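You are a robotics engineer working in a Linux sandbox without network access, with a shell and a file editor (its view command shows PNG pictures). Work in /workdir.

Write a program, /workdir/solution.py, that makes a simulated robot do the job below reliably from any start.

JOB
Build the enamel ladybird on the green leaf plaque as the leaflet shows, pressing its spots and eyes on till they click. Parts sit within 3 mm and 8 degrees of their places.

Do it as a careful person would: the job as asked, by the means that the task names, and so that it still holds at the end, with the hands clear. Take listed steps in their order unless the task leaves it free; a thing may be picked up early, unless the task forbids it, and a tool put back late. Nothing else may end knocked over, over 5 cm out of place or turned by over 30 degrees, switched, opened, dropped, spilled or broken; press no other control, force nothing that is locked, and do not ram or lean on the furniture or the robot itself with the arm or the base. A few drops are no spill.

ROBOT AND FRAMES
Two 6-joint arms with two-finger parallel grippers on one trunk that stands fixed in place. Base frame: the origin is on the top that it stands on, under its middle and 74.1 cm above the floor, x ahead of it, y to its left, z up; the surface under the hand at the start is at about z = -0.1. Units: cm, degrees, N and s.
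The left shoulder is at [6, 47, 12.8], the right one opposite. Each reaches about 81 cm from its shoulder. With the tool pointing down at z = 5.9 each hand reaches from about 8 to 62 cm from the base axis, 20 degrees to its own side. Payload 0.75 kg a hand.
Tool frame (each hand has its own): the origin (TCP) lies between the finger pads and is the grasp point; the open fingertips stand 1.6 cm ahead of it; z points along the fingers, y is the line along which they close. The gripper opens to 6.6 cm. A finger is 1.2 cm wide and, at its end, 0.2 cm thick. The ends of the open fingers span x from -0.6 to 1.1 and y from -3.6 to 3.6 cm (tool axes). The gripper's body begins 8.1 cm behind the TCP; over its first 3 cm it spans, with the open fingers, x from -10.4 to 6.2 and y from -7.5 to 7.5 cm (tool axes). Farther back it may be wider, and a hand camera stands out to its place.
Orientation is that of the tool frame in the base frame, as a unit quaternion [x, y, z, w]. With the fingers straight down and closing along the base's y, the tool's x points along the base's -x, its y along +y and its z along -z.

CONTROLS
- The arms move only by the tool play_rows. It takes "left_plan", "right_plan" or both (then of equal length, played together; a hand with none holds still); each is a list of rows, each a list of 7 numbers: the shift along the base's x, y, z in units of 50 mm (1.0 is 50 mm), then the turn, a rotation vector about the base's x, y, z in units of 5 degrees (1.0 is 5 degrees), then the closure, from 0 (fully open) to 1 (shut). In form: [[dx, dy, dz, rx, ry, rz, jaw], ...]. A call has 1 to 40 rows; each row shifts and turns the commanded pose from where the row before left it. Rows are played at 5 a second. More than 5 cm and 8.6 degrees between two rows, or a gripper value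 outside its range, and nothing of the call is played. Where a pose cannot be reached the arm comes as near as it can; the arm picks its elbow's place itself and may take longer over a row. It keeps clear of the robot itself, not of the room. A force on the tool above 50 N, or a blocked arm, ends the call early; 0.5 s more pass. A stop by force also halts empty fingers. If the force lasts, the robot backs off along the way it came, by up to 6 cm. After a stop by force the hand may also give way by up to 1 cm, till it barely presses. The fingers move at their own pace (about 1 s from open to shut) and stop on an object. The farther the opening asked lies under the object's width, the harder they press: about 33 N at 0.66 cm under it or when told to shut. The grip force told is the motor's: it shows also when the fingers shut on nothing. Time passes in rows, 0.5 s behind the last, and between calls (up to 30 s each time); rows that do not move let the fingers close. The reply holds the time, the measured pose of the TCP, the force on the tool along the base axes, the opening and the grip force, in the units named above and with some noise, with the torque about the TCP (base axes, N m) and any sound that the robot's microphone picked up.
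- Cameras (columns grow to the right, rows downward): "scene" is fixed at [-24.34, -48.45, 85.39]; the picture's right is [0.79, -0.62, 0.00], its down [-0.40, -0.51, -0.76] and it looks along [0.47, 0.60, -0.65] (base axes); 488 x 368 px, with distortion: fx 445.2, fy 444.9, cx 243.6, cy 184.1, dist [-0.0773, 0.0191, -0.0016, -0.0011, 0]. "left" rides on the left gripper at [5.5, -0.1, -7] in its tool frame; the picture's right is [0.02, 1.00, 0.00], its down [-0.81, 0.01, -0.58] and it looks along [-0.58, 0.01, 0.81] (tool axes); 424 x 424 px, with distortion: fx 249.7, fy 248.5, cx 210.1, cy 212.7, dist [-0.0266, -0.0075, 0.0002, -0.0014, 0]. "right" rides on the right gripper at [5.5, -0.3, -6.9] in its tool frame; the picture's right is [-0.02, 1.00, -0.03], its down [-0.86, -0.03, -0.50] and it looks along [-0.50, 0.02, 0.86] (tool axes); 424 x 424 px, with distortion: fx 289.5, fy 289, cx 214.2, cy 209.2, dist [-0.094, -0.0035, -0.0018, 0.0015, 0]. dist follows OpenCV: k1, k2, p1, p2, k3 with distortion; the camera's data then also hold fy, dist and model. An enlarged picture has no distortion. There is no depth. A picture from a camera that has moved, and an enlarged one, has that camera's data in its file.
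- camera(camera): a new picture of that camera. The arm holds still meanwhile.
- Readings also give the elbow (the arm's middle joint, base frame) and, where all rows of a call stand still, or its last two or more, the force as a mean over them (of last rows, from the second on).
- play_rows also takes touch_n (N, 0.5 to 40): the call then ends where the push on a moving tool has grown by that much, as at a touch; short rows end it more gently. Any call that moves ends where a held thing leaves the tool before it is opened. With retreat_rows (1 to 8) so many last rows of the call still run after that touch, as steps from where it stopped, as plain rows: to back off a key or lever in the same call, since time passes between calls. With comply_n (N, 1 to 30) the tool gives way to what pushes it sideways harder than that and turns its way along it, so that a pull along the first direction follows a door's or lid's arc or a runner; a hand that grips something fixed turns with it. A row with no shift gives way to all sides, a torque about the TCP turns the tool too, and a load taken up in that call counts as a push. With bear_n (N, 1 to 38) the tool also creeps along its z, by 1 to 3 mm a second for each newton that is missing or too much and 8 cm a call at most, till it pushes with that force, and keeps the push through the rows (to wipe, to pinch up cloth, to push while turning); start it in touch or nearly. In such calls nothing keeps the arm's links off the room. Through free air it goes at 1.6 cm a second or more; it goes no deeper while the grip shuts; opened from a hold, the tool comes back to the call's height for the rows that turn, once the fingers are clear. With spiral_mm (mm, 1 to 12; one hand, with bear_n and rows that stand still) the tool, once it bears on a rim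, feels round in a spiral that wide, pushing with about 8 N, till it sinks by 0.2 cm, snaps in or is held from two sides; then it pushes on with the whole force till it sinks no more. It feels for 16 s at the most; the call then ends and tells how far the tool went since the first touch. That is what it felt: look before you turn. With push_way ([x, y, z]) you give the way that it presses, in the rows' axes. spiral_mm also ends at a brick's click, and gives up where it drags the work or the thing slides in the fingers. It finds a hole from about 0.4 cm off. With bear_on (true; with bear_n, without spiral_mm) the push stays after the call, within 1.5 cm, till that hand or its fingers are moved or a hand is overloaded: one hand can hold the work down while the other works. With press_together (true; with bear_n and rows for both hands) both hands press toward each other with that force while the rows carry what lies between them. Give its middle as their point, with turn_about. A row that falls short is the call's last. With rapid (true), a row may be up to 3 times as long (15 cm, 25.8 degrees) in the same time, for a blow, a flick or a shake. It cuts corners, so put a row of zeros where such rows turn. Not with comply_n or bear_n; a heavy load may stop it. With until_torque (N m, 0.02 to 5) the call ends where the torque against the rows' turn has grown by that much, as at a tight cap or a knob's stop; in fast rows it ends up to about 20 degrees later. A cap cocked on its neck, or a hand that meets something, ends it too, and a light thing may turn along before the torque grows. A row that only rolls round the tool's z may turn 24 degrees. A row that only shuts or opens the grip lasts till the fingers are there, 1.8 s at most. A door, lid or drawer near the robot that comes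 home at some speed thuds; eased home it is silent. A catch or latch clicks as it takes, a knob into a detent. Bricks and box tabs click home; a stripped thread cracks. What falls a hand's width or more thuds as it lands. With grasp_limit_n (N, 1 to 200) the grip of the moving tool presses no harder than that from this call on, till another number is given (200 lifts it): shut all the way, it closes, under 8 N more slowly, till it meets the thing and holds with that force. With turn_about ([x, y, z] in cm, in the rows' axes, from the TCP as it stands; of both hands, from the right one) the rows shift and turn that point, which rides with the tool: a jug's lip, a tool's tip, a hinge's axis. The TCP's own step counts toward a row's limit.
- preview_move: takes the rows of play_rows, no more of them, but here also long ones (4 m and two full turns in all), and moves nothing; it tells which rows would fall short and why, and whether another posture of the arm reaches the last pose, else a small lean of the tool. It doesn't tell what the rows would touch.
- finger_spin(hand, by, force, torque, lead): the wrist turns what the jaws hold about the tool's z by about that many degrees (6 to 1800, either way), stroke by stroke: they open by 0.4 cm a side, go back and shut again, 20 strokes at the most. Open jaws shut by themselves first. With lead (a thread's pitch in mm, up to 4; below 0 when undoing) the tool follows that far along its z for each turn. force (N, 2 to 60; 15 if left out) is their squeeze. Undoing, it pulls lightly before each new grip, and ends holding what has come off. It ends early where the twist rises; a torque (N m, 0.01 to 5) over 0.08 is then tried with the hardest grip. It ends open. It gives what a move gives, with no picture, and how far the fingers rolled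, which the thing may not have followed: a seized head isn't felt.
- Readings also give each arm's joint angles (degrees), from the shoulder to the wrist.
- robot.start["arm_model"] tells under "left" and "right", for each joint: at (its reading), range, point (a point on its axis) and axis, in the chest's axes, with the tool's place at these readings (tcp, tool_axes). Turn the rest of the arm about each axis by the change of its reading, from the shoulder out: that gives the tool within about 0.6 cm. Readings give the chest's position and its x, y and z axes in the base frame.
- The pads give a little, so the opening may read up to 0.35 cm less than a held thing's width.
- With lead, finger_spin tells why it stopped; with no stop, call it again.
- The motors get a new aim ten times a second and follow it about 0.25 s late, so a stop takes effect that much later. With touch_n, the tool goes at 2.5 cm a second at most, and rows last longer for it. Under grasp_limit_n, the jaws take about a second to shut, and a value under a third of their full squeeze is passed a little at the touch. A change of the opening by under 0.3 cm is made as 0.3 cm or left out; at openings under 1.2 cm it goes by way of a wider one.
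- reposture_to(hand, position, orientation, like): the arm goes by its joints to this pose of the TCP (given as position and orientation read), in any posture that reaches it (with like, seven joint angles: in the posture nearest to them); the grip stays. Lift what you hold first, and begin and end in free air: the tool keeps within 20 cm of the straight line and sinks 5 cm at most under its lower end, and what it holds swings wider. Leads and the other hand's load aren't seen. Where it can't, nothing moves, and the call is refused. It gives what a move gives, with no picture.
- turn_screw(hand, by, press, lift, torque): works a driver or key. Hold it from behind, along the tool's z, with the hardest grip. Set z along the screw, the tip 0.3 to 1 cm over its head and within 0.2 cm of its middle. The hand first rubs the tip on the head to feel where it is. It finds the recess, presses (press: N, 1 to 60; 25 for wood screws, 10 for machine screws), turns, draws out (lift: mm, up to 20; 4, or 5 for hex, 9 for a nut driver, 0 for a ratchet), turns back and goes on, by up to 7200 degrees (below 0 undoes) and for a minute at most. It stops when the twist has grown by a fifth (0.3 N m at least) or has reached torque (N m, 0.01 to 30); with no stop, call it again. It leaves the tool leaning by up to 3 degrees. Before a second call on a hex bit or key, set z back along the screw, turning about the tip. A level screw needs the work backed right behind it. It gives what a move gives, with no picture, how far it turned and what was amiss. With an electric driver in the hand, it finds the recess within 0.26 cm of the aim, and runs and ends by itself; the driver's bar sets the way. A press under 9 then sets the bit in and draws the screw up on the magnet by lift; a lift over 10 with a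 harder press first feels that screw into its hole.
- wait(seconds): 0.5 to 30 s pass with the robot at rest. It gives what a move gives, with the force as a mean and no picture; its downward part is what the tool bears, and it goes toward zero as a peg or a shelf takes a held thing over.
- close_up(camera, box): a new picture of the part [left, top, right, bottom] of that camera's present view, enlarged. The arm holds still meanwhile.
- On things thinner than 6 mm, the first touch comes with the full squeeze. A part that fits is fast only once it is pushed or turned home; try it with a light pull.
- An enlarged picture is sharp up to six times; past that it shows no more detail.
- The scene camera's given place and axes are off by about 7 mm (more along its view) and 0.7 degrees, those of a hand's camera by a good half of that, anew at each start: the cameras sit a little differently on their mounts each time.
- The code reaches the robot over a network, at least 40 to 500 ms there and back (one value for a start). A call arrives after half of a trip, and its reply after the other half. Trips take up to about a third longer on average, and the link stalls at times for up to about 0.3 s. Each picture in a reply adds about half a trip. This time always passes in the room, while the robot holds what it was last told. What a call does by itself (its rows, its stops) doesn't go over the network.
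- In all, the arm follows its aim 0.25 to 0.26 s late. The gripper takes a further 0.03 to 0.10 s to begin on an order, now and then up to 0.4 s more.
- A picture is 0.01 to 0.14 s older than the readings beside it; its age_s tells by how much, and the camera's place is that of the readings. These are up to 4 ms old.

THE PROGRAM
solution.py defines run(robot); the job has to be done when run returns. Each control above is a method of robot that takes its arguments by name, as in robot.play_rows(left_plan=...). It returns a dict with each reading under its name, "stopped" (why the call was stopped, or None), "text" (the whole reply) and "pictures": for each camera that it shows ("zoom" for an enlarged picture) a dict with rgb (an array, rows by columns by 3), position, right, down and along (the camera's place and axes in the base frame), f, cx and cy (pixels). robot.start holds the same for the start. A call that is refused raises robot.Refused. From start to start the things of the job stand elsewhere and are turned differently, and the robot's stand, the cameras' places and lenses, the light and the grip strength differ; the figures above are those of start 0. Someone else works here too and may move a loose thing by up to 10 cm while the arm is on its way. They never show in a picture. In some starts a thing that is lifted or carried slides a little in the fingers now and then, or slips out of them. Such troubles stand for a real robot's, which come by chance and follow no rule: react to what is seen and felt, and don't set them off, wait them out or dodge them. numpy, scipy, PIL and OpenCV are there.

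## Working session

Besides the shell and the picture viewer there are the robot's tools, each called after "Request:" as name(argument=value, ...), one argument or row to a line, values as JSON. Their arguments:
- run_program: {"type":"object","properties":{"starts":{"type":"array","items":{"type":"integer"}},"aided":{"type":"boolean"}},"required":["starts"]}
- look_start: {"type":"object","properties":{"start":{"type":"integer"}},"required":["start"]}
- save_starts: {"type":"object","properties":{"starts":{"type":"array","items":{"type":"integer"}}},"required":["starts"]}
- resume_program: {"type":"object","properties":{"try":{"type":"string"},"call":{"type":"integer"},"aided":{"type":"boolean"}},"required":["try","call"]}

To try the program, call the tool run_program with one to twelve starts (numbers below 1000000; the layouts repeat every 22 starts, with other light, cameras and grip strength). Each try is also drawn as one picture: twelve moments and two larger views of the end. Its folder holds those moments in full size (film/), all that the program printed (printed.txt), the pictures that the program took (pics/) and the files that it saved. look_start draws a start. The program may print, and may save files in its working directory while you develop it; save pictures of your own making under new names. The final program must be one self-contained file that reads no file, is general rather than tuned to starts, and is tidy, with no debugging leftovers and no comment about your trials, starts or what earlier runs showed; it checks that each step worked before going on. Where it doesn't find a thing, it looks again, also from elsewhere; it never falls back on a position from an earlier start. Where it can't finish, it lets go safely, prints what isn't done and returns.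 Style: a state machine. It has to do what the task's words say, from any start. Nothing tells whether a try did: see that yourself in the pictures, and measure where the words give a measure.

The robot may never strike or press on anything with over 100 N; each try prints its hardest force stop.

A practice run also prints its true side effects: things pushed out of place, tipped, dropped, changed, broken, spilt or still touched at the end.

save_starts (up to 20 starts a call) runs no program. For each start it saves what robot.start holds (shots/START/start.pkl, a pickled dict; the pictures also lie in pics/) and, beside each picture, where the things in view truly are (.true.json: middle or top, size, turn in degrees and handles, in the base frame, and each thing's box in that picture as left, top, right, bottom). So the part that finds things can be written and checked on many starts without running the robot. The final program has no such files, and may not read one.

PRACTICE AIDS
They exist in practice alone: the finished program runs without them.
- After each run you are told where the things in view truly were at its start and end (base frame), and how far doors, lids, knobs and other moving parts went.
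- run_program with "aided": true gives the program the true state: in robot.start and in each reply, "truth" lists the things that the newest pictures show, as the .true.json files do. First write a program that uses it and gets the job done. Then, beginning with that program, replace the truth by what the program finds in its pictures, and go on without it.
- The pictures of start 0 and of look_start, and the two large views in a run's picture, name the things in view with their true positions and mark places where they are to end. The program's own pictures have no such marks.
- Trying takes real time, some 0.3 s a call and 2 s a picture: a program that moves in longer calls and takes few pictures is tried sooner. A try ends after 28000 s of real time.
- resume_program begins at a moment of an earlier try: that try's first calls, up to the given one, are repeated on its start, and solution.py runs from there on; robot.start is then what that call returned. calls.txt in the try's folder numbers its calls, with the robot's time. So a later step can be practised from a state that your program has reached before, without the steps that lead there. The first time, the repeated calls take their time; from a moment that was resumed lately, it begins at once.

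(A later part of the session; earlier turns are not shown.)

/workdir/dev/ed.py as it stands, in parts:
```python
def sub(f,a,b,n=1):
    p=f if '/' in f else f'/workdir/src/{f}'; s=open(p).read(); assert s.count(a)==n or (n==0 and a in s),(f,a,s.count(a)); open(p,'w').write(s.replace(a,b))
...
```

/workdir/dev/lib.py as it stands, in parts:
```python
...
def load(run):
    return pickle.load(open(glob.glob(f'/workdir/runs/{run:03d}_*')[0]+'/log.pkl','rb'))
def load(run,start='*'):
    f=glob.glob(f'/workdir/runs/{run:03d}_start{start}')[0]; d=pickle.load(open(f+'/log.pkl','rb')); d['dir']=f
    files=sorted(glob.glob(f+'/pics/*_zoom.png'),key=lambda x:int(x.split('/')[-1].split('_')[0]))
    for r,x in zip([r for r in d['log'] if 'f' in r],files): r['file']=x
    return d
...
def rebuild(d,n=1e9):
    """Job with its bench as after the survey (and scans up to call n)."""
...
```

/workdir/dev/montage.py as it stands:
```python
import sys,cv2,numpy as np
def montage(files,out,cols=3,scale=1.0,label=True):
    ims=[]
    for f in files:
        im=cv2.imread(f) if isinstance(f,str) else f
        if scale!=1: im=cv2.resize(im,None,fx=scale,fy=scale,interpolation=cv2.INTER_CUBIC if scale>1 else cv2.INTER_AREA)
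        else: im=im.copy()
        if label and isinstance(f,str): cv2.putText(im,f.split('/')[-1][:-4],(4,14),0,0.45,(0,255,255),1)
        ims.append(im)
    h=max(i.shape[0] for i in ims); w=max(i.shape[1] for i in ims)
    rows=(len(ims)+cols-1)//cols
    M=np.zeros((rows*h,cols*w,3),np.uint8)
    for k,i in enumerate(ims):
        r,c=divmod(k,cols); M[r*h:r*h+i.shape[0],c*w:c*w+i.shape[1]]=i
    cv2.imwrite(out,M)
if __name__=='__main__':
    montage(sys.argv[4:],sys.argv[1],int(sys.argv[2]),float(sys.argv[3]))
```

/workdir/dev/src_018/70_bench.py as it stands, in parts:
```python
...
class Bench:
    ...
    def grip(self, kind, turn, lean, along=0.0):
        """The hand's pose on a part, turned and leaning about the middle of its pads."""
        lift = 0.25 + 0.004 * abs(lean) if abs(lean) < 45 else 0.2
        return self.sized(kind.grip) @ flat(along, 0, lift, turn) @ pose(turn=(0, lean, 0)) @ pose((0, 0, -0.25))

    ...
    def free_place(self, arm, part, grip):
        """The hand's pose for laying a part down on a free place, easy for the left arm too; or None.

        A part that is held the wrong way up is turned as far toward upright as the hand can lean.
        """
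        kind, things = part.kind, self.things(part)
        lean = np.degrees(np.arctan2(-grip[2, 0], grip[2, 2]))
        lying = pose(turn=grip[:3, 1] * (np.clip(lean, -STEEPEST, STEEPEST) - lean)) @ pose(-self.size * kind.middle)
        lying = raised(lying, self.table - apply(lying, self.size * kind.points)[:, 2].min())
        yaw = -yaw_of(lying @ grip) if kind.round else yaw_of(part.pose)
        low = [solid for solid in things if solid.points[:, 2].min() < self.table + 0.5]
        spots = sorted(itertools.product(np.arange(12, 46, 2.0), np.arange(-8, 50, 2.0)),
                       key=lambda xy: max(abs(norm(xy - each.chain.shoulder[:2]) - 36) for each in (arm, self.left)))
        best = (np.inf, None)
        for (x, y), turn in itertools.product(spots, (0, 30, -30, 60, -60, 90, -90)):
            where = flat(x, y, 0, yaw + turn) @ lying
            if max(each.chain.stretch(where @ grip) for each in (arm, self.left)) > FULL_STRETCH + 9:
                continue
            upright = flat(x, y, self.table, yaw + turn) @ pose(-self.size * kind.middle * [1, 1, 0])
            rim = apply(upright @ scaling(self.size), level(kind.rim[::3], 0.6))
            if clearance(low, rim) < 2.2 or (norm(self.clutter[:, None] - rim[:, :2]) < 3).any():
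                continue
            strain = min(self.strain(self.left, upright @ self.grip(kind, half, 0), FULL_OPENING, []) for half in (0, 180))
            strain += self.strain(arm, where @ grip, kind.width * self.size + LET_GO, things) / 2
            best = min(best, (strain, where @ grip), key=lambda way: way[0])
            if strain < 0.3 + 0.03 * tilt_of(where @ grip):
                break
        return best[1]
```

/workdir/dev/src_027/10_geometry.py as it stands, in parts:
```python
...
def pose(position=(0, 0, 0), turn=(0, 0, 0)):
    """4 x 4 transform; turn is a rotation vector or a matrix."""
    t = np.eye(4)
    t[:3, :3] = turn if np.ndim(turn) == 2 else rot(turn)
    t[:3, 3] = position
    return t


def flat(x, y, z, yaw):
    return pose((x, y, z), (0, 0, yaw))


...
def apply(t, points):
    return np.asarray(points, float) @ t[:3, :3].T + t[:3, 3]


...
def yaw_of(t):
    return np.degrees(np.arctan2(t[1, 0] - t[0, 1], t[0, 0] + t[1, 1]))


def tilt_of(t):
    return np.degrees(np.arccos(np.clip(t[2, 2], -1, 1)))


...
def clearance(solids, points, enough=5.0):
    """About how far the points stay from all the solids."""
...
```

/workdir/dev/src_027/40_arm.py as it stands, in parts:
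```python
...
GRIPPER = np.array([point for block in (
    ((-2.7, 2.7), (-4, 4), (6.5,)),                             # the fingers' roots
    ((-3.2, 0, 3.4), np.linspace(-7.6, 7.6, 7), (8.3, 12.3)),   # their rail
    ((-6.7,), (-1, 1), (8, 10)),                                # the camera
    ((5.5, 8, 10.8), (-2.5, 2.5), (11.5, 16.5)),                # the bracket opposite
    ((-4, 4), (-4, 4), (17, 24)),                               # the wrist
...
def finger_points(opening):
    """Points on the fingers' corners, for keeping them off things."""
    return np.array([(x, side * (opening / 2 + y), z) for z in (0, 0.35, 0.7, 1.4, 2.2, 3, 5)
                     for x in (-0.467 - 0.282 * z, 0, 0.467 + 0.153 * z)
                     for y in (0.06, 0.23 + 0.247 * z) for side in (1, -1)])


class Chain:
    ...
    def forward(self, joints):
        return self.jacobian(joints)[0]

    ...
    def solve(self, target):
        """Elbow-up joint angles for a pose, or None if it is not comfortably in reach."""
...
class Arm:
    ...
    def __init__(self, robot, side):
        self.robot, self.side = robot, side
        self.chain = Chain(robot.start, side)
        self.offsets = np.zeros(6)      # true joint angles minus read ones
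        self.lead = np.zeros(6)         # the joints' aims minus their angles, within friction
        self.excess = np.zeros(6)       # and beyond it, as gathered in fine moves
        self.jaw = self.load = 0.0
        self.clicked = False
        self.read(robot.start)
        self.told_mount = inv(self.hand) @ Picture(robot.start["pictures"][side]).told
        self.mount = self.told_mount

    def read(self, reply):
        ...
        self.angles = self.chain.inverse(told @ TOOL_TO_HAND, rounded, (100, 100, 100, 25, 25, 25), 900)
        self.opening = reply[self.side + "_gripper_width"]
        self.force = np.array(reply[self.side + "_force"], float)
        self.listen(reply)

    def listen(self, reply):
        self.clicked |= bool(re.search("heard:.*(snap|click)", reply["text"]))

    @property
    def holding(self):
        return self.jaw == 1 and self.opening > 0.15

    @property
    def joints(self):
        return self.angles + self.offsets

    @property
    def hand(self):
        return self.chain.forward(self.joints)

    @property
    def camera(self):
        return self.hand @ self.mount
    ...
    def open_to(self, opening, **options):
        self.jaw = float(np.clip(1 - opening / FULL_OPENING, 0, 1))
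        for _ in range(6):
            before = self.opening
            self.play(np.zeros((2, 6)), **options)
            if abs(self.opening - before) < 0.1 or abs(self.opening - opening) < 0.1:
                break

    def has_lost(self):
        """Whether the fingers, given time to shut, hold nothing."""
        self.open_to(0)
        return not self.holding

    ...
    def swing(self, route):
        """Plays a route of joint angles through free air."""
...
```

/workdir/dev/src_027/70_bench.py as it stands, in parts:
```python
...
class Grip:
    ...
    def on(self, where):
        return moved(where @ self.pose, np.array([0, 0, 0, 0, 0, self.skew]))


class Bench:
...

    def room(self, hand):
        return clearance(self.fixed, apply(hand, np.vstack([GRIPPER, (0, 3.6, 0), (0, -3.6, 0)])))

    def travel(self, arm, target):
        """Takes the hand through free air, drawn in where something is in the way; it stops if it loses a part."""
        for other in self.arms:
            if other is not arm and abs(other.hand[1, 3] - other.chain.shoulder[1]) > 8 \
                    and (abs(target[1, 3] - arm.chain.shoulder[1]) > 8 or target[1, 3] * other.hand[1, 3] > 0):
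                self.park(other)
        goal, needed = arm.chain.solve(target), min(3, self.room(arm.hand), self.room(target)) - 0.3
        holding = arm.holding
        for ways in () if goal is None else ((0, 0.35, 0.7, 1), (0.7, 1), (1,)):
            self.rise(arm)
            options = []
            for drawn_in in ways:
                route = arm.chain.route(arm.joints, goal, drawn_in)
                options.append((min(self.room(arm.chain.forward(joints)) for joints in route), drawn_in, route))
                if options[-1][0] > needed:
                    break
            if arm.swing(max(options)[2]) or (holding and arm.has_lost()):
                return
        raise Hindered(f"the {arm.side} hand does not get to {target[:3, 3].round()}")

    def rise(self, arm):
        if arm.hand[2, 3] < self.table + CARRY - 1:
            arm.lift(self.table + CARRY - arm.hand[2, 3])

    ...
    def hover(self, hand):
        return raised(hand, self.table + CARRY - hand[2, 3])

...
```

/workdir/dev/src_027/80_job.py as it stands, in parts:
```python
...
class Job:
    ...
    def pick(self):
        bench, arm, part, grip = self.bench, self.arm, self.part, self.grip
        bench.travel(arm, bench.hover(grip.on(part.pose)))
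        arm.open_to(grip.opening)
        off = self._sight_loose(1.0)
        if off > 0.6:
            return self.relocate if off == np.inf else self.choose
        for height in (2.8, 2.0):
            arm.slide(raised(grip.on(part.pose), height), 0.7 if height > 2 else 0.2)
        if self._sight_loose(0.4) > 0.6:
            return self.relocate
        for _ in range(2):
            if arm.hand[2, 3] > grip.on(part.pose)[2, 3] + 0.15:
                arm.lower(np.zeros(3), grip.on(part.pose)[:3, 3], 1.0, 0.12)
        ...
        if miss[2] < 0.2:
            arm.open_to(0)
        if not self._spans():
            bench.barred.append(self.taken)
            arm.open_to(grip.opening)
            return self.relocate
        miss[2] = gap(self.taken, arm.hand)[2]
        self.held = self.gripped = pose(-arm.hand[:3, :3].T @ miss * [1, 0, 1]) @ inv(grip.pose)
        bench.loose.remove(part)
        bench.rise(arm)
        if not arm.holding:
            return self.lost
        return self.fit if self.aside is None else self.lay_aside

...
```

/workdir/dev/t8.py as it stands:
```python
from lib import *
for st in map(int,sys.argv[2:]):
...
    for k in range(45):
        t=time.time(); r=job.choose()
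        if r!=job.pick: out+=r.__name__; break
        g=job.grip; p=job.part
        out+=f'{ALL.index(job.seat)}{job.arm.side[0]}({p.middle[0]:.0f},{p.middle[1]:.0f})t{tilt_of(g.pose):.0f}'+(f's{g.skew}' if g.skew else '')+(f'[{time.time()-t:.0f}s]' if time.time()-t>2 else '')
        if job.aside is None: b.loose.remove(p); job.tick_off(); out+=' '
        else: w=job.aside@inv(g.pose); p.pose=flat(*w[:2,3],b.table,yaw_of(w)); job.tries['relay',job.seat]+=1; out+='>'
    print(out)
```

Request:
resume_program(
  try="027_start153",
  call=414,
  aided=true,
)

```text
start 153: the program ran to its end; ended at 656 s after 1 calls; force stops 0; side effects: lb leg4 is still touched; picture: runs/028_start153/film.png
truly, at the start (base frame, cm): leaf plaque middle [39.1, 9.6, 1.2], turned -108.0 degrees; ladybird leg middle [31.9, 44.8, 0.0], turned 2.0 degrees; ladybird leg middle [36.1, 41.3, 0.0], turned 25.0 degrees; ladybird leg middle [36.9, 34.4, 0.0], turned 7.0 degrees; ladybird leg middle [48.9, 25.9, 0.0], turned -16.0 degrees; ladybird leg middle [60.7, 33.5, 0.0], turned 10.0 degrees; ladybird leg middle [41.4, 44.3, 0.0], turned 160.0 degrees; ladybird feeler middle [51.4, 32.1, 0.0], turned -156.0 degrees; ladybird feeler middle [36.2, 27.5, 0.0], turned 25.0 degrees; right wing case middle [20.2, -10.5, 0.0], turned -135.0 degrees; left wing case middle [32.1, -19.1, 0.0], turned -103.0 degrees; ladybird collar middle [34.5, -10.5, 0.0], turned 98.0 degrees; ladybird head middle [40.4, -10.0, 0.0], turned 74.0 degrees; ladybird spot middle [21.7, 40.6, 0.1], turned 113.0 degrees; ladybird spot middle [19.9, 30.4, 0.1], turned 34.0 degrees; ladybird spot middle [40.9, -21.9, 0.1], turned 73.0 degrees
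truly, at the end (base frame, cm): leaf plaque middle [31.7, 6.2, 1.2], turned -131.0 degrees; ladybird leg middle [34.1, 12.6, 0.8], turned 49.0 degrees; ladybird leg middle [36.6, 9.6, 0.8], turned 21.0 degrees; ladybird leg middle [30.3, 14.5, 0.8], turned 79.0 degrees; ladybird leg middle [29.1, 0.9, 0.8], turned -103.0 degrees; ladybird leg middle [15.5, 12.0, 8.8], turned -28.0 degrees; ladybird leg middle [25.7, 3.0, 0.8], turned -132.0 degrees; ladybird feeler middle [51.4, 32.1, 0.0], turned -156.0 degrees; ladybird feeler middle [36.2, 27.5, 0.0], turned 25.0 degrees; right wing case middle [20.2, -10.5, 0.0], turned -135.0 degrees; left wing case middle [32.1, -19.1, 0.0], turned -103.0 degrees; ladybird collar middle [34.5, -10.5, 0.0], turned 98.0 degrees; ladybird head middle [40.4, -10.0, 0.0], turned 74.0 degrees; ladybird spot middle [21.7, 40.6, 0.1], turned 113.0 degrees; ladybird spot middle [19.9, 30.4, 0.1], turned 34.0 degrees; ladybird spot middle [40.9, -21.9, 0.1], turned 73.0 degrees
655.1 [14.12, 12.79, 10.27] [-0.3, -8.9, -1.6]
leaf plaque [31.7, 6.2, 1.2] None
ladybird leg [34.1, 12.6, 0.8] None
ladybird leg [36.6, 9.6, 0.8] None
ladybird leg [30.3, 14.5, 0.8] None
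ladybird leg [29.1, 0.9, 0.8] None
ladybird leg [15.5, 12.0, 8.8] None
ladybird leg [25.7, 3.0, 0.8] None
ladybird feeler [51.4, 32.1, 0.0] None
ladybird feeler [36.2, 27.5, 0.0] None
right wing case [20.2, -10.5, 0.0] None
left wing case [32.1, -19.1, 0.0] None
ladybird collar [34.5, -10.5, 0.0] None
ladybird head [40.4, -10.0, 0.0] None
ladybird spot [21.7, 40.6, 0.1] None
ladybird spot [19.9, 30.4, 0.1] None
ladybird spot [40.9, -21.9, 0.1] None
```

Request:
resume_program(
  try="027_start153",
  call=413,
  aided=true,
)

```text
start 153: the program ran to its end; ended at 649 s after 1 calls; force stops 0; side effects: lb leg4 is still touched; picture: runs/029_start153/film.png
truly, at the start (base frame, cm): leaf plaque middle [39.1, 9.6, 1.2], turned -108.0 degrees; ladybird leg middle [31.9, 44.8, 0.0], turned 2.0 degrees; ladybird leg middle [36.1, 41.3, 0.0], turned 25.0 degrees; ladybird leg middle [36.9, 34.4, 0.0], turned 7.0 degrees; ladybird leg middle [48.9, 25.9, 0.0], turned -16.0 degrees; ladybird leg middle [60.7, 33.5, 0.0], turned 10.0 degrees; ladybird leg middle [41.4, 44.3, 0.0], turned 160.0 degrees; ladybird feeler middle [51.4, 32.1, 0.0], turned -156.0 degrees; ladybird feeler middle [36.2, 27.5, 0.0], turned 25.0 degrees; right wing case middle [20.2, -10.5, 0.0], turned -135.0 degrees; left wing case middle [32.1, -19.1, 0.0], turned -103.0 degrees; ladybird collar middle [34.5, -10.5, 0.0], turned 98.0 degrees; ladybird head middle [40.4, -10.0, 0.0], turned 74.0 degrees; ladybird spot middle [21.7, 40.6, 0.1], turned 113.0 degrees; ladybird spot middle [19.9, 30.4, 0.1], turned 34.0 degrees; ladybird spot middle [40.9, -21.9, 0.1], turned 73.0 degrees
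truly, at the end (base frame, cm): leaf plaque middle [39.1, 9.6, 1.2], turned -108.0 degrees; ladybird leg middle [38.7, 16.5, 0.8], turned 72.0 degrees; ladybird leg middle [42.2, 14.7, 0.8], turned 44.0 degrees; ladybird leg middle [34.5, 16.8, 0.8], turned 102.0 degrees; ladybird leg middle [38.6, 3.7, 0.8], turned -80.0 degrees; ladybird leg middle [60.9, 33.4, 6.8], turned -15.0 degrees; ladybird leg middle [34.7, 4.3, 0.8], turned -109.0 degrees; ladybird feeler middle [51.4, 32.1, 0.0], turned -156.0 degrees; ladybird feeler middle [36.2, 27.5, 0.0], turned 25.0 degrees; right wing case middle [20.2, -10.5, 0.0], turned -135.0 degrees; left wing case middle [32.1, -19.1, 0.0], turned -103.0 degrees; ladybird collar middle [34.5, -10.5, 0.0], turned 98.0 degrees; ladybird head middle [40.4, -10.0, 0.0], turned 74.0 degrees; ladybird spot middle [21.7, 40.6, 0.1], turned 113.0 degrees; ladybird spot middle [19.9, 30.4, 0.1], turned 34.0 degrees; ladybird spot middle [40.9, -21.9, 0.1], turned 73.0 degrees
649.0 [59.8, 33.96, 8.69] [-0.8, 0.9, -6.3]
leaf plaque [39.1, 9.6, 1.2] None
ladybird leg [38.7, 16.5, 0.8] None
ladybird leg [42.2, 14.7, 0.8] None
ladybird leg [34.5, 16.8, 0.8] None
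ladybird leg [38.6, 3.7, 0.8] None
ladybird leg [60.9, 33.4, 6.8] None
ladybird leg [34.7, 4.3, 0.8] None
ladybird feeler [51.4, 32.1, 0.0] None
ladybird feeler [36.2, 27.5, 0.0] None
right wing case [20.2, -10.5, 0.0] None
left wing case [32.1, -19.1, 0.0] None
ladybird collar [34.5, -10.5, 0.0] None
ladybird head [40.4, -10.0, 0.0] None
ladybird spot [21.7, 40.6, 0.1] None
ladybird spot [19.9, 30.4, 0.1] None
ladybird spot [40.9, -21.9, 0.1] None
```

```bash
cd /workdir/dev; cat > t20.py <<'E'
from lib import *
d=load(27,153)
job=rebuild(d,410); b=job.bench; arm=b.left
r=[r for r in d['log'] if r['n']==410][0]; r2=[r for r in d['log'] if r['n']==427][0]
h0=b.hover(r['camera']@inv(r['mount'])); 
print(h0, yaw_of(h0), tilt_of(h0), b.room(h0))
E
python t20.py; sed -n 149,172p ../runs/027_start153/trace.txt | cut -c1-250
```

```text
[[ 0.785  0.277 -0.555 59.991]
 [-0.226  0.961  0.16  33.044]
 [ 0.577 -0.     0.816  6.904]
 [ 0.     0.     0.     1.   ]] -16.049884876365258 35.268199814252114 0.6225203940800839
[387] 453s choose (5, 'leg')
   left [60.42 33.11 -0.13] yaw -16 grip -0 tilt 36 at [1.95 0.   0.48] skew -25 open 2.1 [13.76 12.14]
[387] 454s pick (5, 'leg')
  #391 _sight_loose sup 0.87/216 x [-0.04 -0.03  0.01 -0.04]
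  #394 _sight_loose sup 0.82/271 x [-0.05  0.02  0.02 -0.13]
  lower gate 1.00: 19@189 10@147 6@130 9@102 9@80 6@63 3@58 21@66 5@54 20@63 19@40 16@47 14@25 9@5 9@-9 turned [ 0.09  1.18 -0.13] stretch 44
  #410 _sight_loose sup 0.73/275 x [-0.01  0.16 -0.03 -1.32]
  jaws 0.00 -> 0.53 [ 0.06 -0.01  0.03  0.07 -0.15 -0.06]
[413] 477s lay_aside (5, 'leg')
[423] 495s choose (5, 'leg')
   left [13.76 11.98 -0.12] yaw -30 grip 0 tilt 0 at [1.63 0.   0.32] skew 0 open 2.1 None
[423] 495s pick (5, 'leg')
  #427 _sight_loose sup 0.84/203 x [ 0.05 -0.06 -0.    0.72]
  #430 _sight_loose sup 0.85/240 x [-0.03  0.01  0.04 -0.26]
  lower gate 1.00: 6@187 4@147 6@126 21@97 6@94 7@83 2@74 4@63 21@64 4@56 6@50 11@47 8@47 8@42 7@37 5@28 2@17 12@2 turned [ 0.23 -0.01  0.1 ] stretch 37
  #449 _sight_loose sup 0.87/250 x [-0.03 -0.01  0.02 -0.16]
  jaws 0.00 -> 0.55 [ 0.01 -0.02 -0.02 -0.05 -0.06  0.14]
[452] 521s fit (5, 'leg')
  #455 fitted sup 0.91/125 x [ 0.01 -0.01 -0.04  0.08  0.38  0.09]
  #455 fitted sup 0.93/119 x [ 0.03 -0.   -0.16  0.02  1.59  0.13]
  #456 _sight_plaque sup 0.15/485 x [-0.32  0.19 -0.01  0.05]
[455] 527s follow_plaque (5, 'leg')
[458] 540s fit (5, 'leg')
  #462 fitted sup 0.80/124 x [ 0.01 -0.01 -0.03  0.01  0.32  0.18]
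```

```bash
cd /workdir/dev; cat ver.py
cat > dif.py <<'E'
import sys,glob,cv2,numpy as np
ims=[]
for run in sys.argv[1:]:
    for f in sorted(glob.glob(f'/workdir/runs/{int(run):03d}_*')):
        fr=sorted(glob.glob(f+'/film/*.png')); a,b=cv2.imread(fr[0]),cv2.imread(fr[-1])
        a,b=[cv2.cvtColor(x,cv2.COLOR_BGR2GRAY)[:,55:585] for x in (a,b)]
        im=cv2.resize(np.dstack([a,a,b]),(480,362)); cv2.putText(im,f.split('/')[-1],(4,14),0,0.5,(0,255,255),1); ims.append(im)
while len(ims)%4: ims.append(ims[0]*0)
cv2.imwrite('/workdir/view/m.png',np.vstack([np.hstack(ims[i:i+4]) for i in range(0,len(ims),4)]))
E
python dif.py 27
cat >> t20.py <<'E'
part=K['leg']; P=r['pose']; hand=r['camera']@inv(r['mount'])
held=inv(pose((1.95,0,.48),(0,36,0)))
for sg in (36,-36):
  held=inv(pose((1.95,0,.48),(0,sg,0))); print('tilt',tilt_of(h0@held))
  if tilt_of(h0@held)>10: continue
  pts=apply(held,b.size*part.points)
  tgt=b.hover(flat(13.76,12.14,0,-30)@pose(turn=(0,sg,0)))
  for di in (0,.35,.7):
    route=arm.chain.route(arm.chain.solve(h0),arm.chain.solve(tgt),di)
    print(di,[round(b.room(arm.chain.forward(j)),1) for j in route[:8]],[round(clearance(b.fixed,apply(arm.chain.forward(j),pts)),1) for j in route[:8]])
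E
python t20.py
```

```text
import sys,glob,re,cv2,numpy as np,os
ims=[]
for f in sorted(glob.glob(f'/workdir/runs/{int(sys.argv[1]):03d}_start*')):
    st=f.split('start')[-1]; out=[st]
    if os.path.exists(f+'/trace.txt'):
        T=open(f+'/trace.txt').read(); seat=None; snaps=[]; other=[]
        for l in T.split('\n'):
            m=re.match(r'\[\d+\] \d+s \w+ \((\d+),',l)
            if m: seat=int(m.group(1))
            if 'SOUND' in l: (snaps if 'snap' in l else other).append(seat if 'snap' in l else (seat,l[8:50]))
        out+=[snaps,other[:3]]
    print(*out)
    p=sorted(glob.glob(f+'/pics/*_zoom.png'),key=lambda x:int(x.split('/')[-1].split('_')[0]))[-1]
    im=cv2.resize(cv2.imread(p),(350,350),interpolation=cv2.INTER_AREA); cv2.putText(im,st,(4,18),0,.6,(0,255,255),2); ims.append(im)
ims+=[ims[0]*0]*(-len(ims)%4)
cv2.imwrite('/workdir/view/m.png',np.vstack([np.hstack(ims[i:i+4]) for i in range(0,len(ims),4)]))
[[ 0.785  0.277 -0.555 59.991]
 [-0.226  0.961  0.16  33.044]
 [ 0.577 -0.     0.816  6.904]
 [ 0.     0.     0.     1.   ]] -16.049884876365258 35.268199814252114 0.6225203940800839
tilt 71.26819959285838
tilt 0.7318166017402747
0 [np.float64(0.6), np.float64(1.6), np.float64(2.3), np.float64(2.7), np.float64(3.8), 5.0, 5.0, 5.0] [np.float64(2.1), np.float64(-0.1), np.float64(-0.9), np.float64(0.3), np.float64(1.5), np.float64(2.8), np.float64(4.1), 5.0]
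0.35 [np.float64(0.6), np.float64(2.3), np.float64(4.0), 5.0, 5.0, 5.0, 5.0, 5.0] [np.float64(2.1), np.float64(2.4), np.float64(2.6), np.float64(2.9), np.float64(3.7), 5.0, 5.0, 5.0]
0.7 [np.float64(0.6), np.float64(2.3), np.float64(4.0), 5.0, 5.0, 5.0, 5.0, 5.0] [np.float64(2.1), np.float64(2.4), np.float64(2.6), np.float64(2.9), np.float64(3.7), 5.0, 5.0, 5.0]
```

View /workdir/view/m.png

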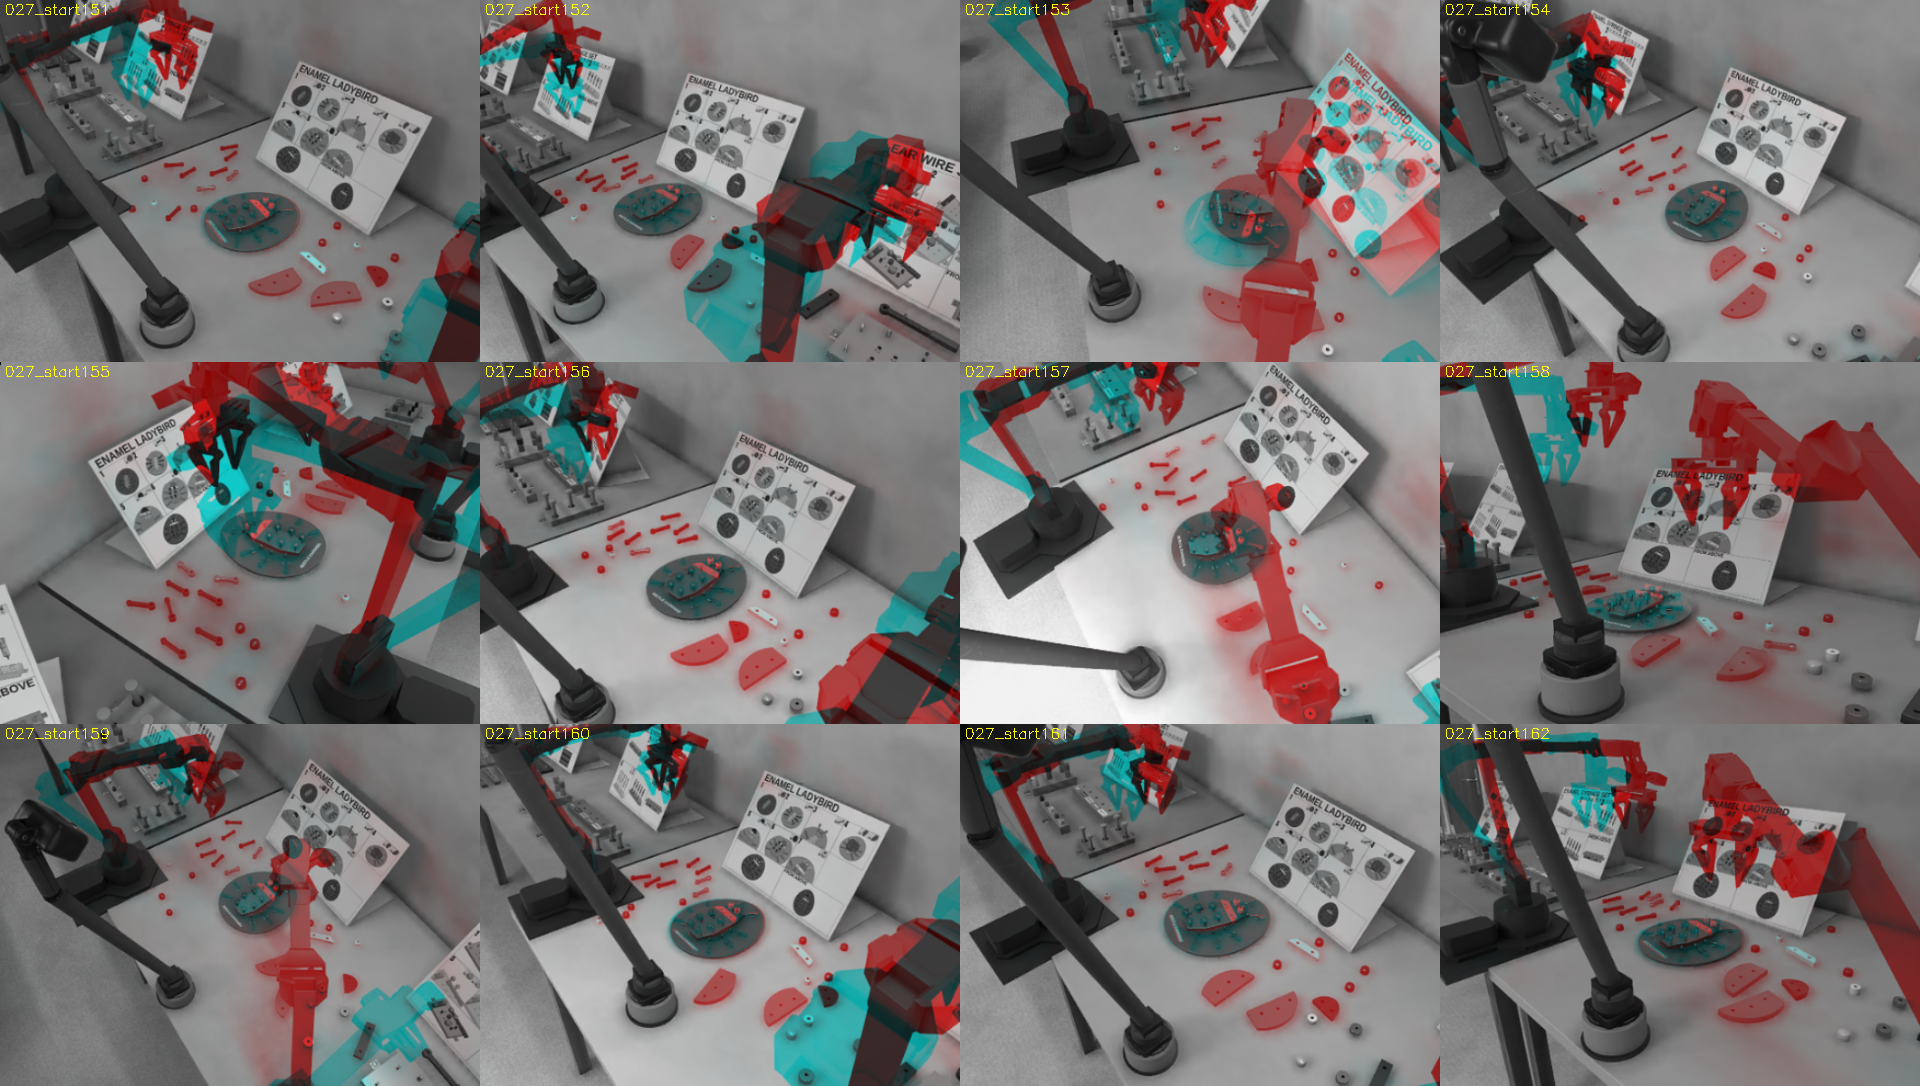

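```bash
cd /workdir; grep -n "convincing" src/*.py; grep -n "def clearance" -A12 src/*.py; grep -n "\.room(" src/*.py dev/t8.py; sed -n 1,200p src/20_kit.py
```

```text
src/20_kit.py:81:        self.convincing = 0.5 if name == "spot" else 0.7 if self.limb else 0.8      # share of its edges found
src/70_bench.py:140:                if part.score > part.kind.convincing and self.coloured(part, close):
src/70_bench.py:155:            if part.score > 0.3 + kind.convincing / 2 and any(self.coloured(part, view) for view in views) \
src/10_geometry.py:142:def clearance(solids, points, enough=5.0):
src/10_geometry.py-143-    """About how far the points stay from all the solids."""
src/10_geometry.py-144-    least = enough
src/10_geometry.py-145-    middle = points.mean(0)
src/10_geometry.py-146-    radius = norm(points - middle).max()
src/10_geometry.py-147-    for solid in solids:
src/10_geometry.py-148-        if norm(solid.centre - middle) - solid.radius - radius < least:
src/10_geometry.py-149-            least = min(least, solid.distance(points).min())
src/10_geometry.py-150-    return least
src/10_geometry.py-151-
src/10_geometry.py-152-
src/10_geometry.py-153-def inset(outline, by):
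src/10_geometry.py-154-    """A convex outline moved inward."""
src/70_bench.py:87:        goal, needed = arm.chain.solve(target), min(3, self.room(arm.hand), self.room(target)) - 0.3
src/70_bench.py:94:                options.append((min(self.room(arm.chain.forward(joints)) for joints in route), drawn_in, route))
src/70_bench.py:118:                if joints is not None and abs(joints[3]) < 60 and self.room(hand) > 3.5:

# ---------------------------------------------------------------- the kit at its nominal size
# Plaque frame: origin on the table under its middle, x toward the ladybird's head.

LEAF_TOP, BODY_TOP, PIN_TOP = 0.9, 2.0, 3.7
SHELL_TOP = BODY_TOP + 1.1
LEG_PINS = [(0.4, 4.0, 62), (-2.6, 4.4, 90), (-5.8, 3.6, 120)]
FEELER_PIN = (7.05, 1.4, 28)
WING_PINS = [(-0.4, 1.9), (-3.9, 2.4), (-7.2, 1.65)]
COLLAR_PIN, HEAD_PIN = (3.05, 2.0), (5.5, 1.3)
SOCKET = [level(circle(0, 0, 0.35), 0)]


def plaque_solids():
    def pin(x, y, low, high):
        return lathe(x, y, [(0.295, low), (0.295, high - 0.17), (0.182, high)], 16,
                     [level(circle(x, y, 0.182, 16), high)])

    a = np.radians(np.arange(0, 360, 10))
    leaf = np.c_[12.95 * np.cos(a), 11.15 * np.sin(a) * (1 - 0.1 * np.cos(a))]
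    body = mirrored([(5.976, 1.783), (3.783, 2.686), (-4.05, 3.053), (-8.179, 1.742)])
    solids = [prism(leaf, 0.24, LEAF_TOP, 0.02), prism(body, LEAF_TOP, 1.97)]
    for side in (1, -1):
        for x, y, heading in LEG_PINS + [FEELER_PIN]:
            solids.append(pin(x, side * y, LEAF_TOP, 1.88))
            for edge in (1, -1):
                guide = level(box(1.83, 2.77, 0.437 * edge, 0.702 * edge), 0)
                guide = apply(flat(x, side * y, 0, side * heading), guide)
                solids.append(prism(guide[:, :2], LEAF_TOP, 1.3))
        solids += [pin(x, side * y, 1.97, PIN_TOP) for x, y in WING_PINS + [HEAD_PIN]]
        solids.append(pin(COLLAR_PIN[0], side * COLLAR_PIN[1], 1.97, 3.0))
    return solids


def plate(outline, holes, thickness):
    return prism(outline, 0, thickness, rims=[level(circle(x, y, 0.352), thickness) for x, y in holes])


def limb_solids(length, foot):
    """Ring about the origin, shaft along x, round foot."""
    return [plate(circle(0, 0, 0.74, 32), [(0, 0)], 0.99),
            prism(box(0.65, length - foot + 0.1, -0.33, 0.33), 0, 0.94),
            lathe(length, 0, [(foot, 0), (foot, 0.75), (foot - 0.06, 0.9), (foot - 0.2, 0.99)], 32)]


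def wing_solids(side):
    a = np.linspace(np.arccos(4.38 / 6.79), np.pi - 0.017, 28)
    outline = np.vstack([(1.97, 0.095), np.c_[6.79 * np.cos(a) - 2.41, 5.57 * np.sin(a)]])
    return [plate(outline * [1, side], [(x, side * y) for x, y in WING_PINS], 1.11)]


def collar_solids():
    outline = mirrored([(2.14, 4.18), (3.24, 3.7), (4.04, 2.87)])
    return [plate(outline, mirrored([COLLAR_PIN]), 1.06)]


def head_solids():
    a = np.radians(np.linspace(-90, 90, 25))
    return [plate(np.c_[4.21 + 3.79 * np.cos(a), 2.8 * np.sin(a)], mirrored([HEAD_PIN]), 1.09)]


def spot_solids():
    return [lathe(0, 0, [(0.98, 0), (0.98, 0.8), (0.9, 1.08), (0.835, 1.21), (0.35, 1.39)], 32,
                  SOCKET + [level(circle(0, 0, 0.835, 32), 1.21)])]


def eye_solids():
    dome = [(0.792 * np.cos(a), 0.847 + 0.45 * np.sin(a)) for a in np.radians(np.arange(0, 65, 16))]
    return [lathe(0, 0, [(0.792, 0)] + dome, 32, SOCKET), prism(circle(0, 0, 0.34), 1.0, 1.275)]


class Kind:
    """A kind of part. pinches are where the pads can close on it (x, y, yaw, width), the best first."""

    def __init__(self, name, colour, solids, pinches, tip_height, holes=((0, 0),)):
        self.name, self.colour, self.solids = name, colour, solids
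        self.pinches, self.tip_height, self.holes = pinches, tip_height, level(holes, 0)
        self.points = np.vstack([solid.points for solid in solids])
        self.height = self.points[:, 2].max()
        self.round, self.limb = name in ("spot", "eye"), name in ("leg", "feeler")
        self.convincing = 0.5 if name == "spot" else 0.7 if self.limb else 0.8      # share of its edges found
        self.rim, self.normals = footprint(solids)
        self.middle = np.append((self.rim.max(0) + self.rim.min(0)) / 2, self.height / 2)
        self.radius = norm(self.points - self.middle).max()


class Seat:
    """A part's place on the plaque, and how far its pins stand above that."""

    def __init__(self, kind, place, pin_top):
        self.kind, self.pose, self.pin = kind, flat(*place), pin_top - place[2]
        self.solids = [solid.at(self.pose) for solid in kind.solids]


PLAQUE = plaque_solids()
LEG = Kind("leg", "black", limb_solids(4.82, 0.58),
           [(1.7, 0, 0, 0.7), (2.5, 0, 0, 0.7), (3.4, 0, 0, 0.7), (0, 0, 0, 1.48), (4.82, 0, 0, 1.16)], 0.33)
FEELER = Kind("feeler", "gold", limb_solids(4.08, 0.71),
              [(1.7, 0, 0, 0.7), (2.6, 0, 0, 0.7), (0, 0, 0, 1.48), (4.08, 0, 0, 1.42), (2.03, 0, 90, 5.53)], 0.33)
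LEFT_WING = Kind("left wing case", "red", wing_solids(1), [(x, 2.83, 0, 5.5) for x in (-2.41, -1.4, -3.4)], 0.42,
                 mirrored(WING_PINS)[:3])
RIGHT_WING = Kind("right wing case", "red", wing_solids(-1), [(x, -2.83, 0, 5.5) for x in (-2.41, -1.4, -3.4)], 0.42,
                  mirrored(WING_PINS)[3:])
COLLAR = Kind("collar", "white", collar_solids(), [(3.09, y, 90, 1.9) for y in (0, 1.1, -1.1, 2.2, -2.2)], 0.55,
              mirrored([COLLAR_PIN]))
HEAD = Kind("head", "black", head_solids(), [(6.1, y, 90, 3.77) for y in (0, 0.5, -0.5)] + [(4.6, 0, 0, 5.58)], 0.4,
            mirrored([HEAD_PIN]))
SPOT = Kind("spot", "black", spot_solids(), [(0, 0, 0, 1.96)], 0.3)
EYE = Kind("eye", "white", eye_solids(), [(0, 0, 0, 1.58)], 0.3)
KINDS = [LEFT_WING, RIGHT_WING, COLLAR, HEAD, LEG, FEELER, SPOT, EYE]

# The leaflet's steps, in their order.
STEPS = [
    [Seat(LEG, (x, side * y, LEAF_TOP, side * way), 1.88) for side in (1, -1) for x, y, way in LEG_PINS],
    [Seat(FEELER, (x, side * y, LEAF_TOP, side * way), 1.88) for side in (1, -1) for x, y, way in [FEELER_PIN]],
    [Seat(kind, (0, 0, BODY_TOP, 0), PIN_TOP) for kind in (LEFT_WING, RIGHT_WING)],
    [Seat(COLLAR, (0, 0, BODY_TOP, 0), 3.0), Seat(HEAD, (0, 0, BODY_TOP, 0), PIN_TOP)],
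    [Seat(SPOT, (x, y, SHELL_TOP, 0), PIN_TOP) for x, y in mirrored(WING_PINS)],
    [Seat(EYE, (x, y, SHELL_TOP, 0), PIN_TOP) for x, y in mirrored([HEAD_PIN])],
]


def in_one_step(seat, other):
    return any(seat in step and other in step for step in STEPS)
```

```bash
cd /workdir/dev; cat ed.py; cat > e.py <<'E'
from ed import *
A='40_arm.py'; B='70_bench.py'; J='80_job.py'
sub(A,'''        self.clicked = False
        self.read(robot.start)''','''        self.clicked = False
        self.carried = None             # points on the part last taken, in the hand frame
        self.read(robot.start)''')
sub(A,'''    @property
    def joints(self):''','''    @property
    def outline(self):
        """Points on the gripper and on what it holds, in the hand frame."""
        return np.vstack([GRIPPER, finger_points(self.opening)] + ([self.carried] if self.holding else []))

    @property
    def joints(self):''')
sub(B,'''    def room(self, hand):
        return clearance(self.fixed, apply(hand, np.vstack([GRIPPER, (0, 3.6, 0), (0, -3.6, 0)])))
''','''    def room(self, arm, hand):
        return clearance(self.fixed, apply(hand, arm.outline))
''')
sub(B,'''        goal, needed = arm.chain.solve(target), min(3, self.room(arm.hand), self.room(target)) - 0.3
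        holding = arm.holding
''','''        goal, holding = arm.chain.solve(target), arm.holding
''')
sub(B,'''            options = []
            for drawn_in in ways:
                route = arm.chain.route(arm.joints, goal, drawn_in)
                options.append((min(self.room(arm.chain.forward(joints)) for joints in route), drawn_in, route))
                if options[-1][0] > needed:
                    break
            if arm.swing(max(options)[2]) or (holding and arm.has_lost()):
''','''            best = (np.inf, None)
            for drawn_in in (way for way in ways if way < best[0]):
                route = arm.chain.route(arm.joints, goal, drawn_in)
                risk = sum(np.exp(4 - 2 * self.room(arm, arm.chain.forward(joints))) for joints in route)
                best = min(best, (drawn_in + risk, route), key=lambda way: way[0])
            if arm.swing(best[1]) or (holding and arm.has_lost()):
''')
sub(B,"self.room(hand) > 3.5","self.room(arm, hand) > 3.5")
sub(J,'''        bench.travel(arm, bench.hover(grip.on(part.pose)))
        arm.open_to(grip.opening)
''','''        arm.open_to(grip.opening)
        bench.travel(arm, bench.hover(grip.on(part.pose)))
''')
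sub(J,'''        bench.loose.remove(part)
        bench.rise(arm)
''','''        arm.carried = apply(self.held, part.size * part.kind.points)
        bench.loose.remove(part)
        bench.rise(arm)
''')
E
python e.py; grep -n "class Solid" -A62 ../src/10_geometry.py; cat t8.py
```

```text
def sub(f,a,b,n=1):
    p=f if '/' in f else f'/workdir/src/{f}'; s=open(p).read(); assert s.count(a)==n or (n==0 and a in s),(f,a,s.count(a)); open(p,'w').write(s.replace(a,b))
def between(f,a,b,new):
    p=f if '/' in f else f'/workdir/src/{f}'; s=open(p).read(); i=s.index(a); j=s.index(b,i+1) if b else len(s); open(p,'w').write(s[:i]+new+s[j:])
85:class Solid:
86-    """A convex body, with the rims of its holes or marks as closed lines."""
87-
88-    def __init__(self, points, rims=()):
89-        self.points = np.vstack([points, *rims])
90-        hull = ConvexHull(points)
91-        self.planes = np.unique(hull.equations.round(5), axis=0)
92-        self.centre = (points.max(0) + points.min(0)) / 2
93-        self.radius = norm(points - self.centre).max()
94-        ends, faces = [], []
95-        for i, others in enumerate(hull.neighbors):
96-            for k, j in enumerate(others):
97-                if i < j and hull.equations[i, :3] @ hull.equations[j, :3] < 0.99999:
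98-                    ends.append(np.delete(hull.simplices[i], k))
99-                    faces.append(hull.equations[[i, j]])
100-        sharp = [a[:3] @ b[:3] < 0.45 for a, b in faces]
101-        first = len(points)
102-        for rim in rims:
103-            face = self.planes[np.argmax(self.planes @ np.append(rim.mean(0), 1))]
104-            for k in range(len(rim)):
105-                ends.append((first + k, first + (k + 1) % len(rim)))
106-                faces.append((face, face))
107-                sharp.append(True)
108-            first += len(rim)
109-        self.ends, self.faces, self.sharp = np.array(ends), np.array(faces), np.array(sharp)
110-
111-    def at(self, t):
112-        """A copy that is moved, and perhaps scaled."""
113-        other, size = copy.copy(self), norm(t[:3, 0])
114-        other.points, other.centre, other.radius = apply(t, self.points), apply(t, self.centre), size * self.radius
115-        other.planes, other.faces = size * self.planes @ inv(t), size * self.faces @ inv(t)
116-        return other
117-
118-    def edges(self, eye):
119-        """Index pairs of the outline and the sharp edges that face the eye."""
120-        facing = (self.faces @ np.append(eye, 1) > 0).sum(1)
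121-        return self.ends[(facing == 1) | ((facing == 2) & self.sharp)]
122-
123-    def hides(self, points, eye, margin):
124-        """Which of the points this body, grown by the margin, hides from the eye."""
125-        rays = eye - points
126-        off = norm(np.cross(self.centre - points, rays)) / norm(rays)
127-        near = np.flatnonzero(off < self.radius + 2 * abs(margin))
128-        height = points[near] @ self.planes[:, :3].T + self.planes[:, 3] - margin
129-        slope = rays[near] @ self.planes[:, :3].T + 1e-12
130-        cut = -height / slope
131-        enter = np.where(slope < 0, cut, 0).max(1, initial=0)
132-        leave = np.where(slope > 0, cut, 1).min(1, initial=1)
133-        hidden = np.zeros(len(points), bool)
134-        hidden[near] = enter < leave
135-        return hidden
136-
137-    def distance(self, points):
138-        """About how far the points lie outside the body."""
139-        return (points @ self.planes[:, :3].T + self.planes[:, 3]).max(1)
140-
141-
142-def clearance(solids, points, enough=5.0):
143-    """About how far the points stay from all the solids."""
144-    least = enough
145-    middle = points.mean(0)
146-    radius = norm(points - middle).max()
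147-    for solid in solids:
from lib import *
for st in map(int,sys.argv[2:]):
    d=load(int(sys.argv[1]),st); job=rebuild(d,[r for r in d["log"] if r["state"]=="pick"][0]["n"]); b=job.bench
    print(st,[f'{q.kind.name} {q.middle[0]:.0f},{q.middle[1]:.0f} {q.score:.2f}' for q in b.loose if q.score<.7],len(b.loose)); out=''
    for k in range(45):
        t=time.time(); r=job.choose()
        if r!=job.pick: out+=r.__name__; break
        g=job.grip; p=job.part
        out+=f'{ALL.index(job.seat)}{job.arm.side[0]}({p.middle[0]:.0f},{p.middle[1]:.0f})t{tilt_of(g.pose):.0f}'+(f's{g.skew}' if g.skew else '')+(f'[{time.time()-t:.0f}s]' if time.time()-t>2 else '')
        if job.aside is None: b.loose.remove(p); job.tick_off(); out+=' '
        else: w=job.aside@inv(g.pose); p.pose=flat(*w[:2,3],b.table,yaw_of(w)); job.tries['relay',job.seat]+=1; out+='>'
    print(out)
```

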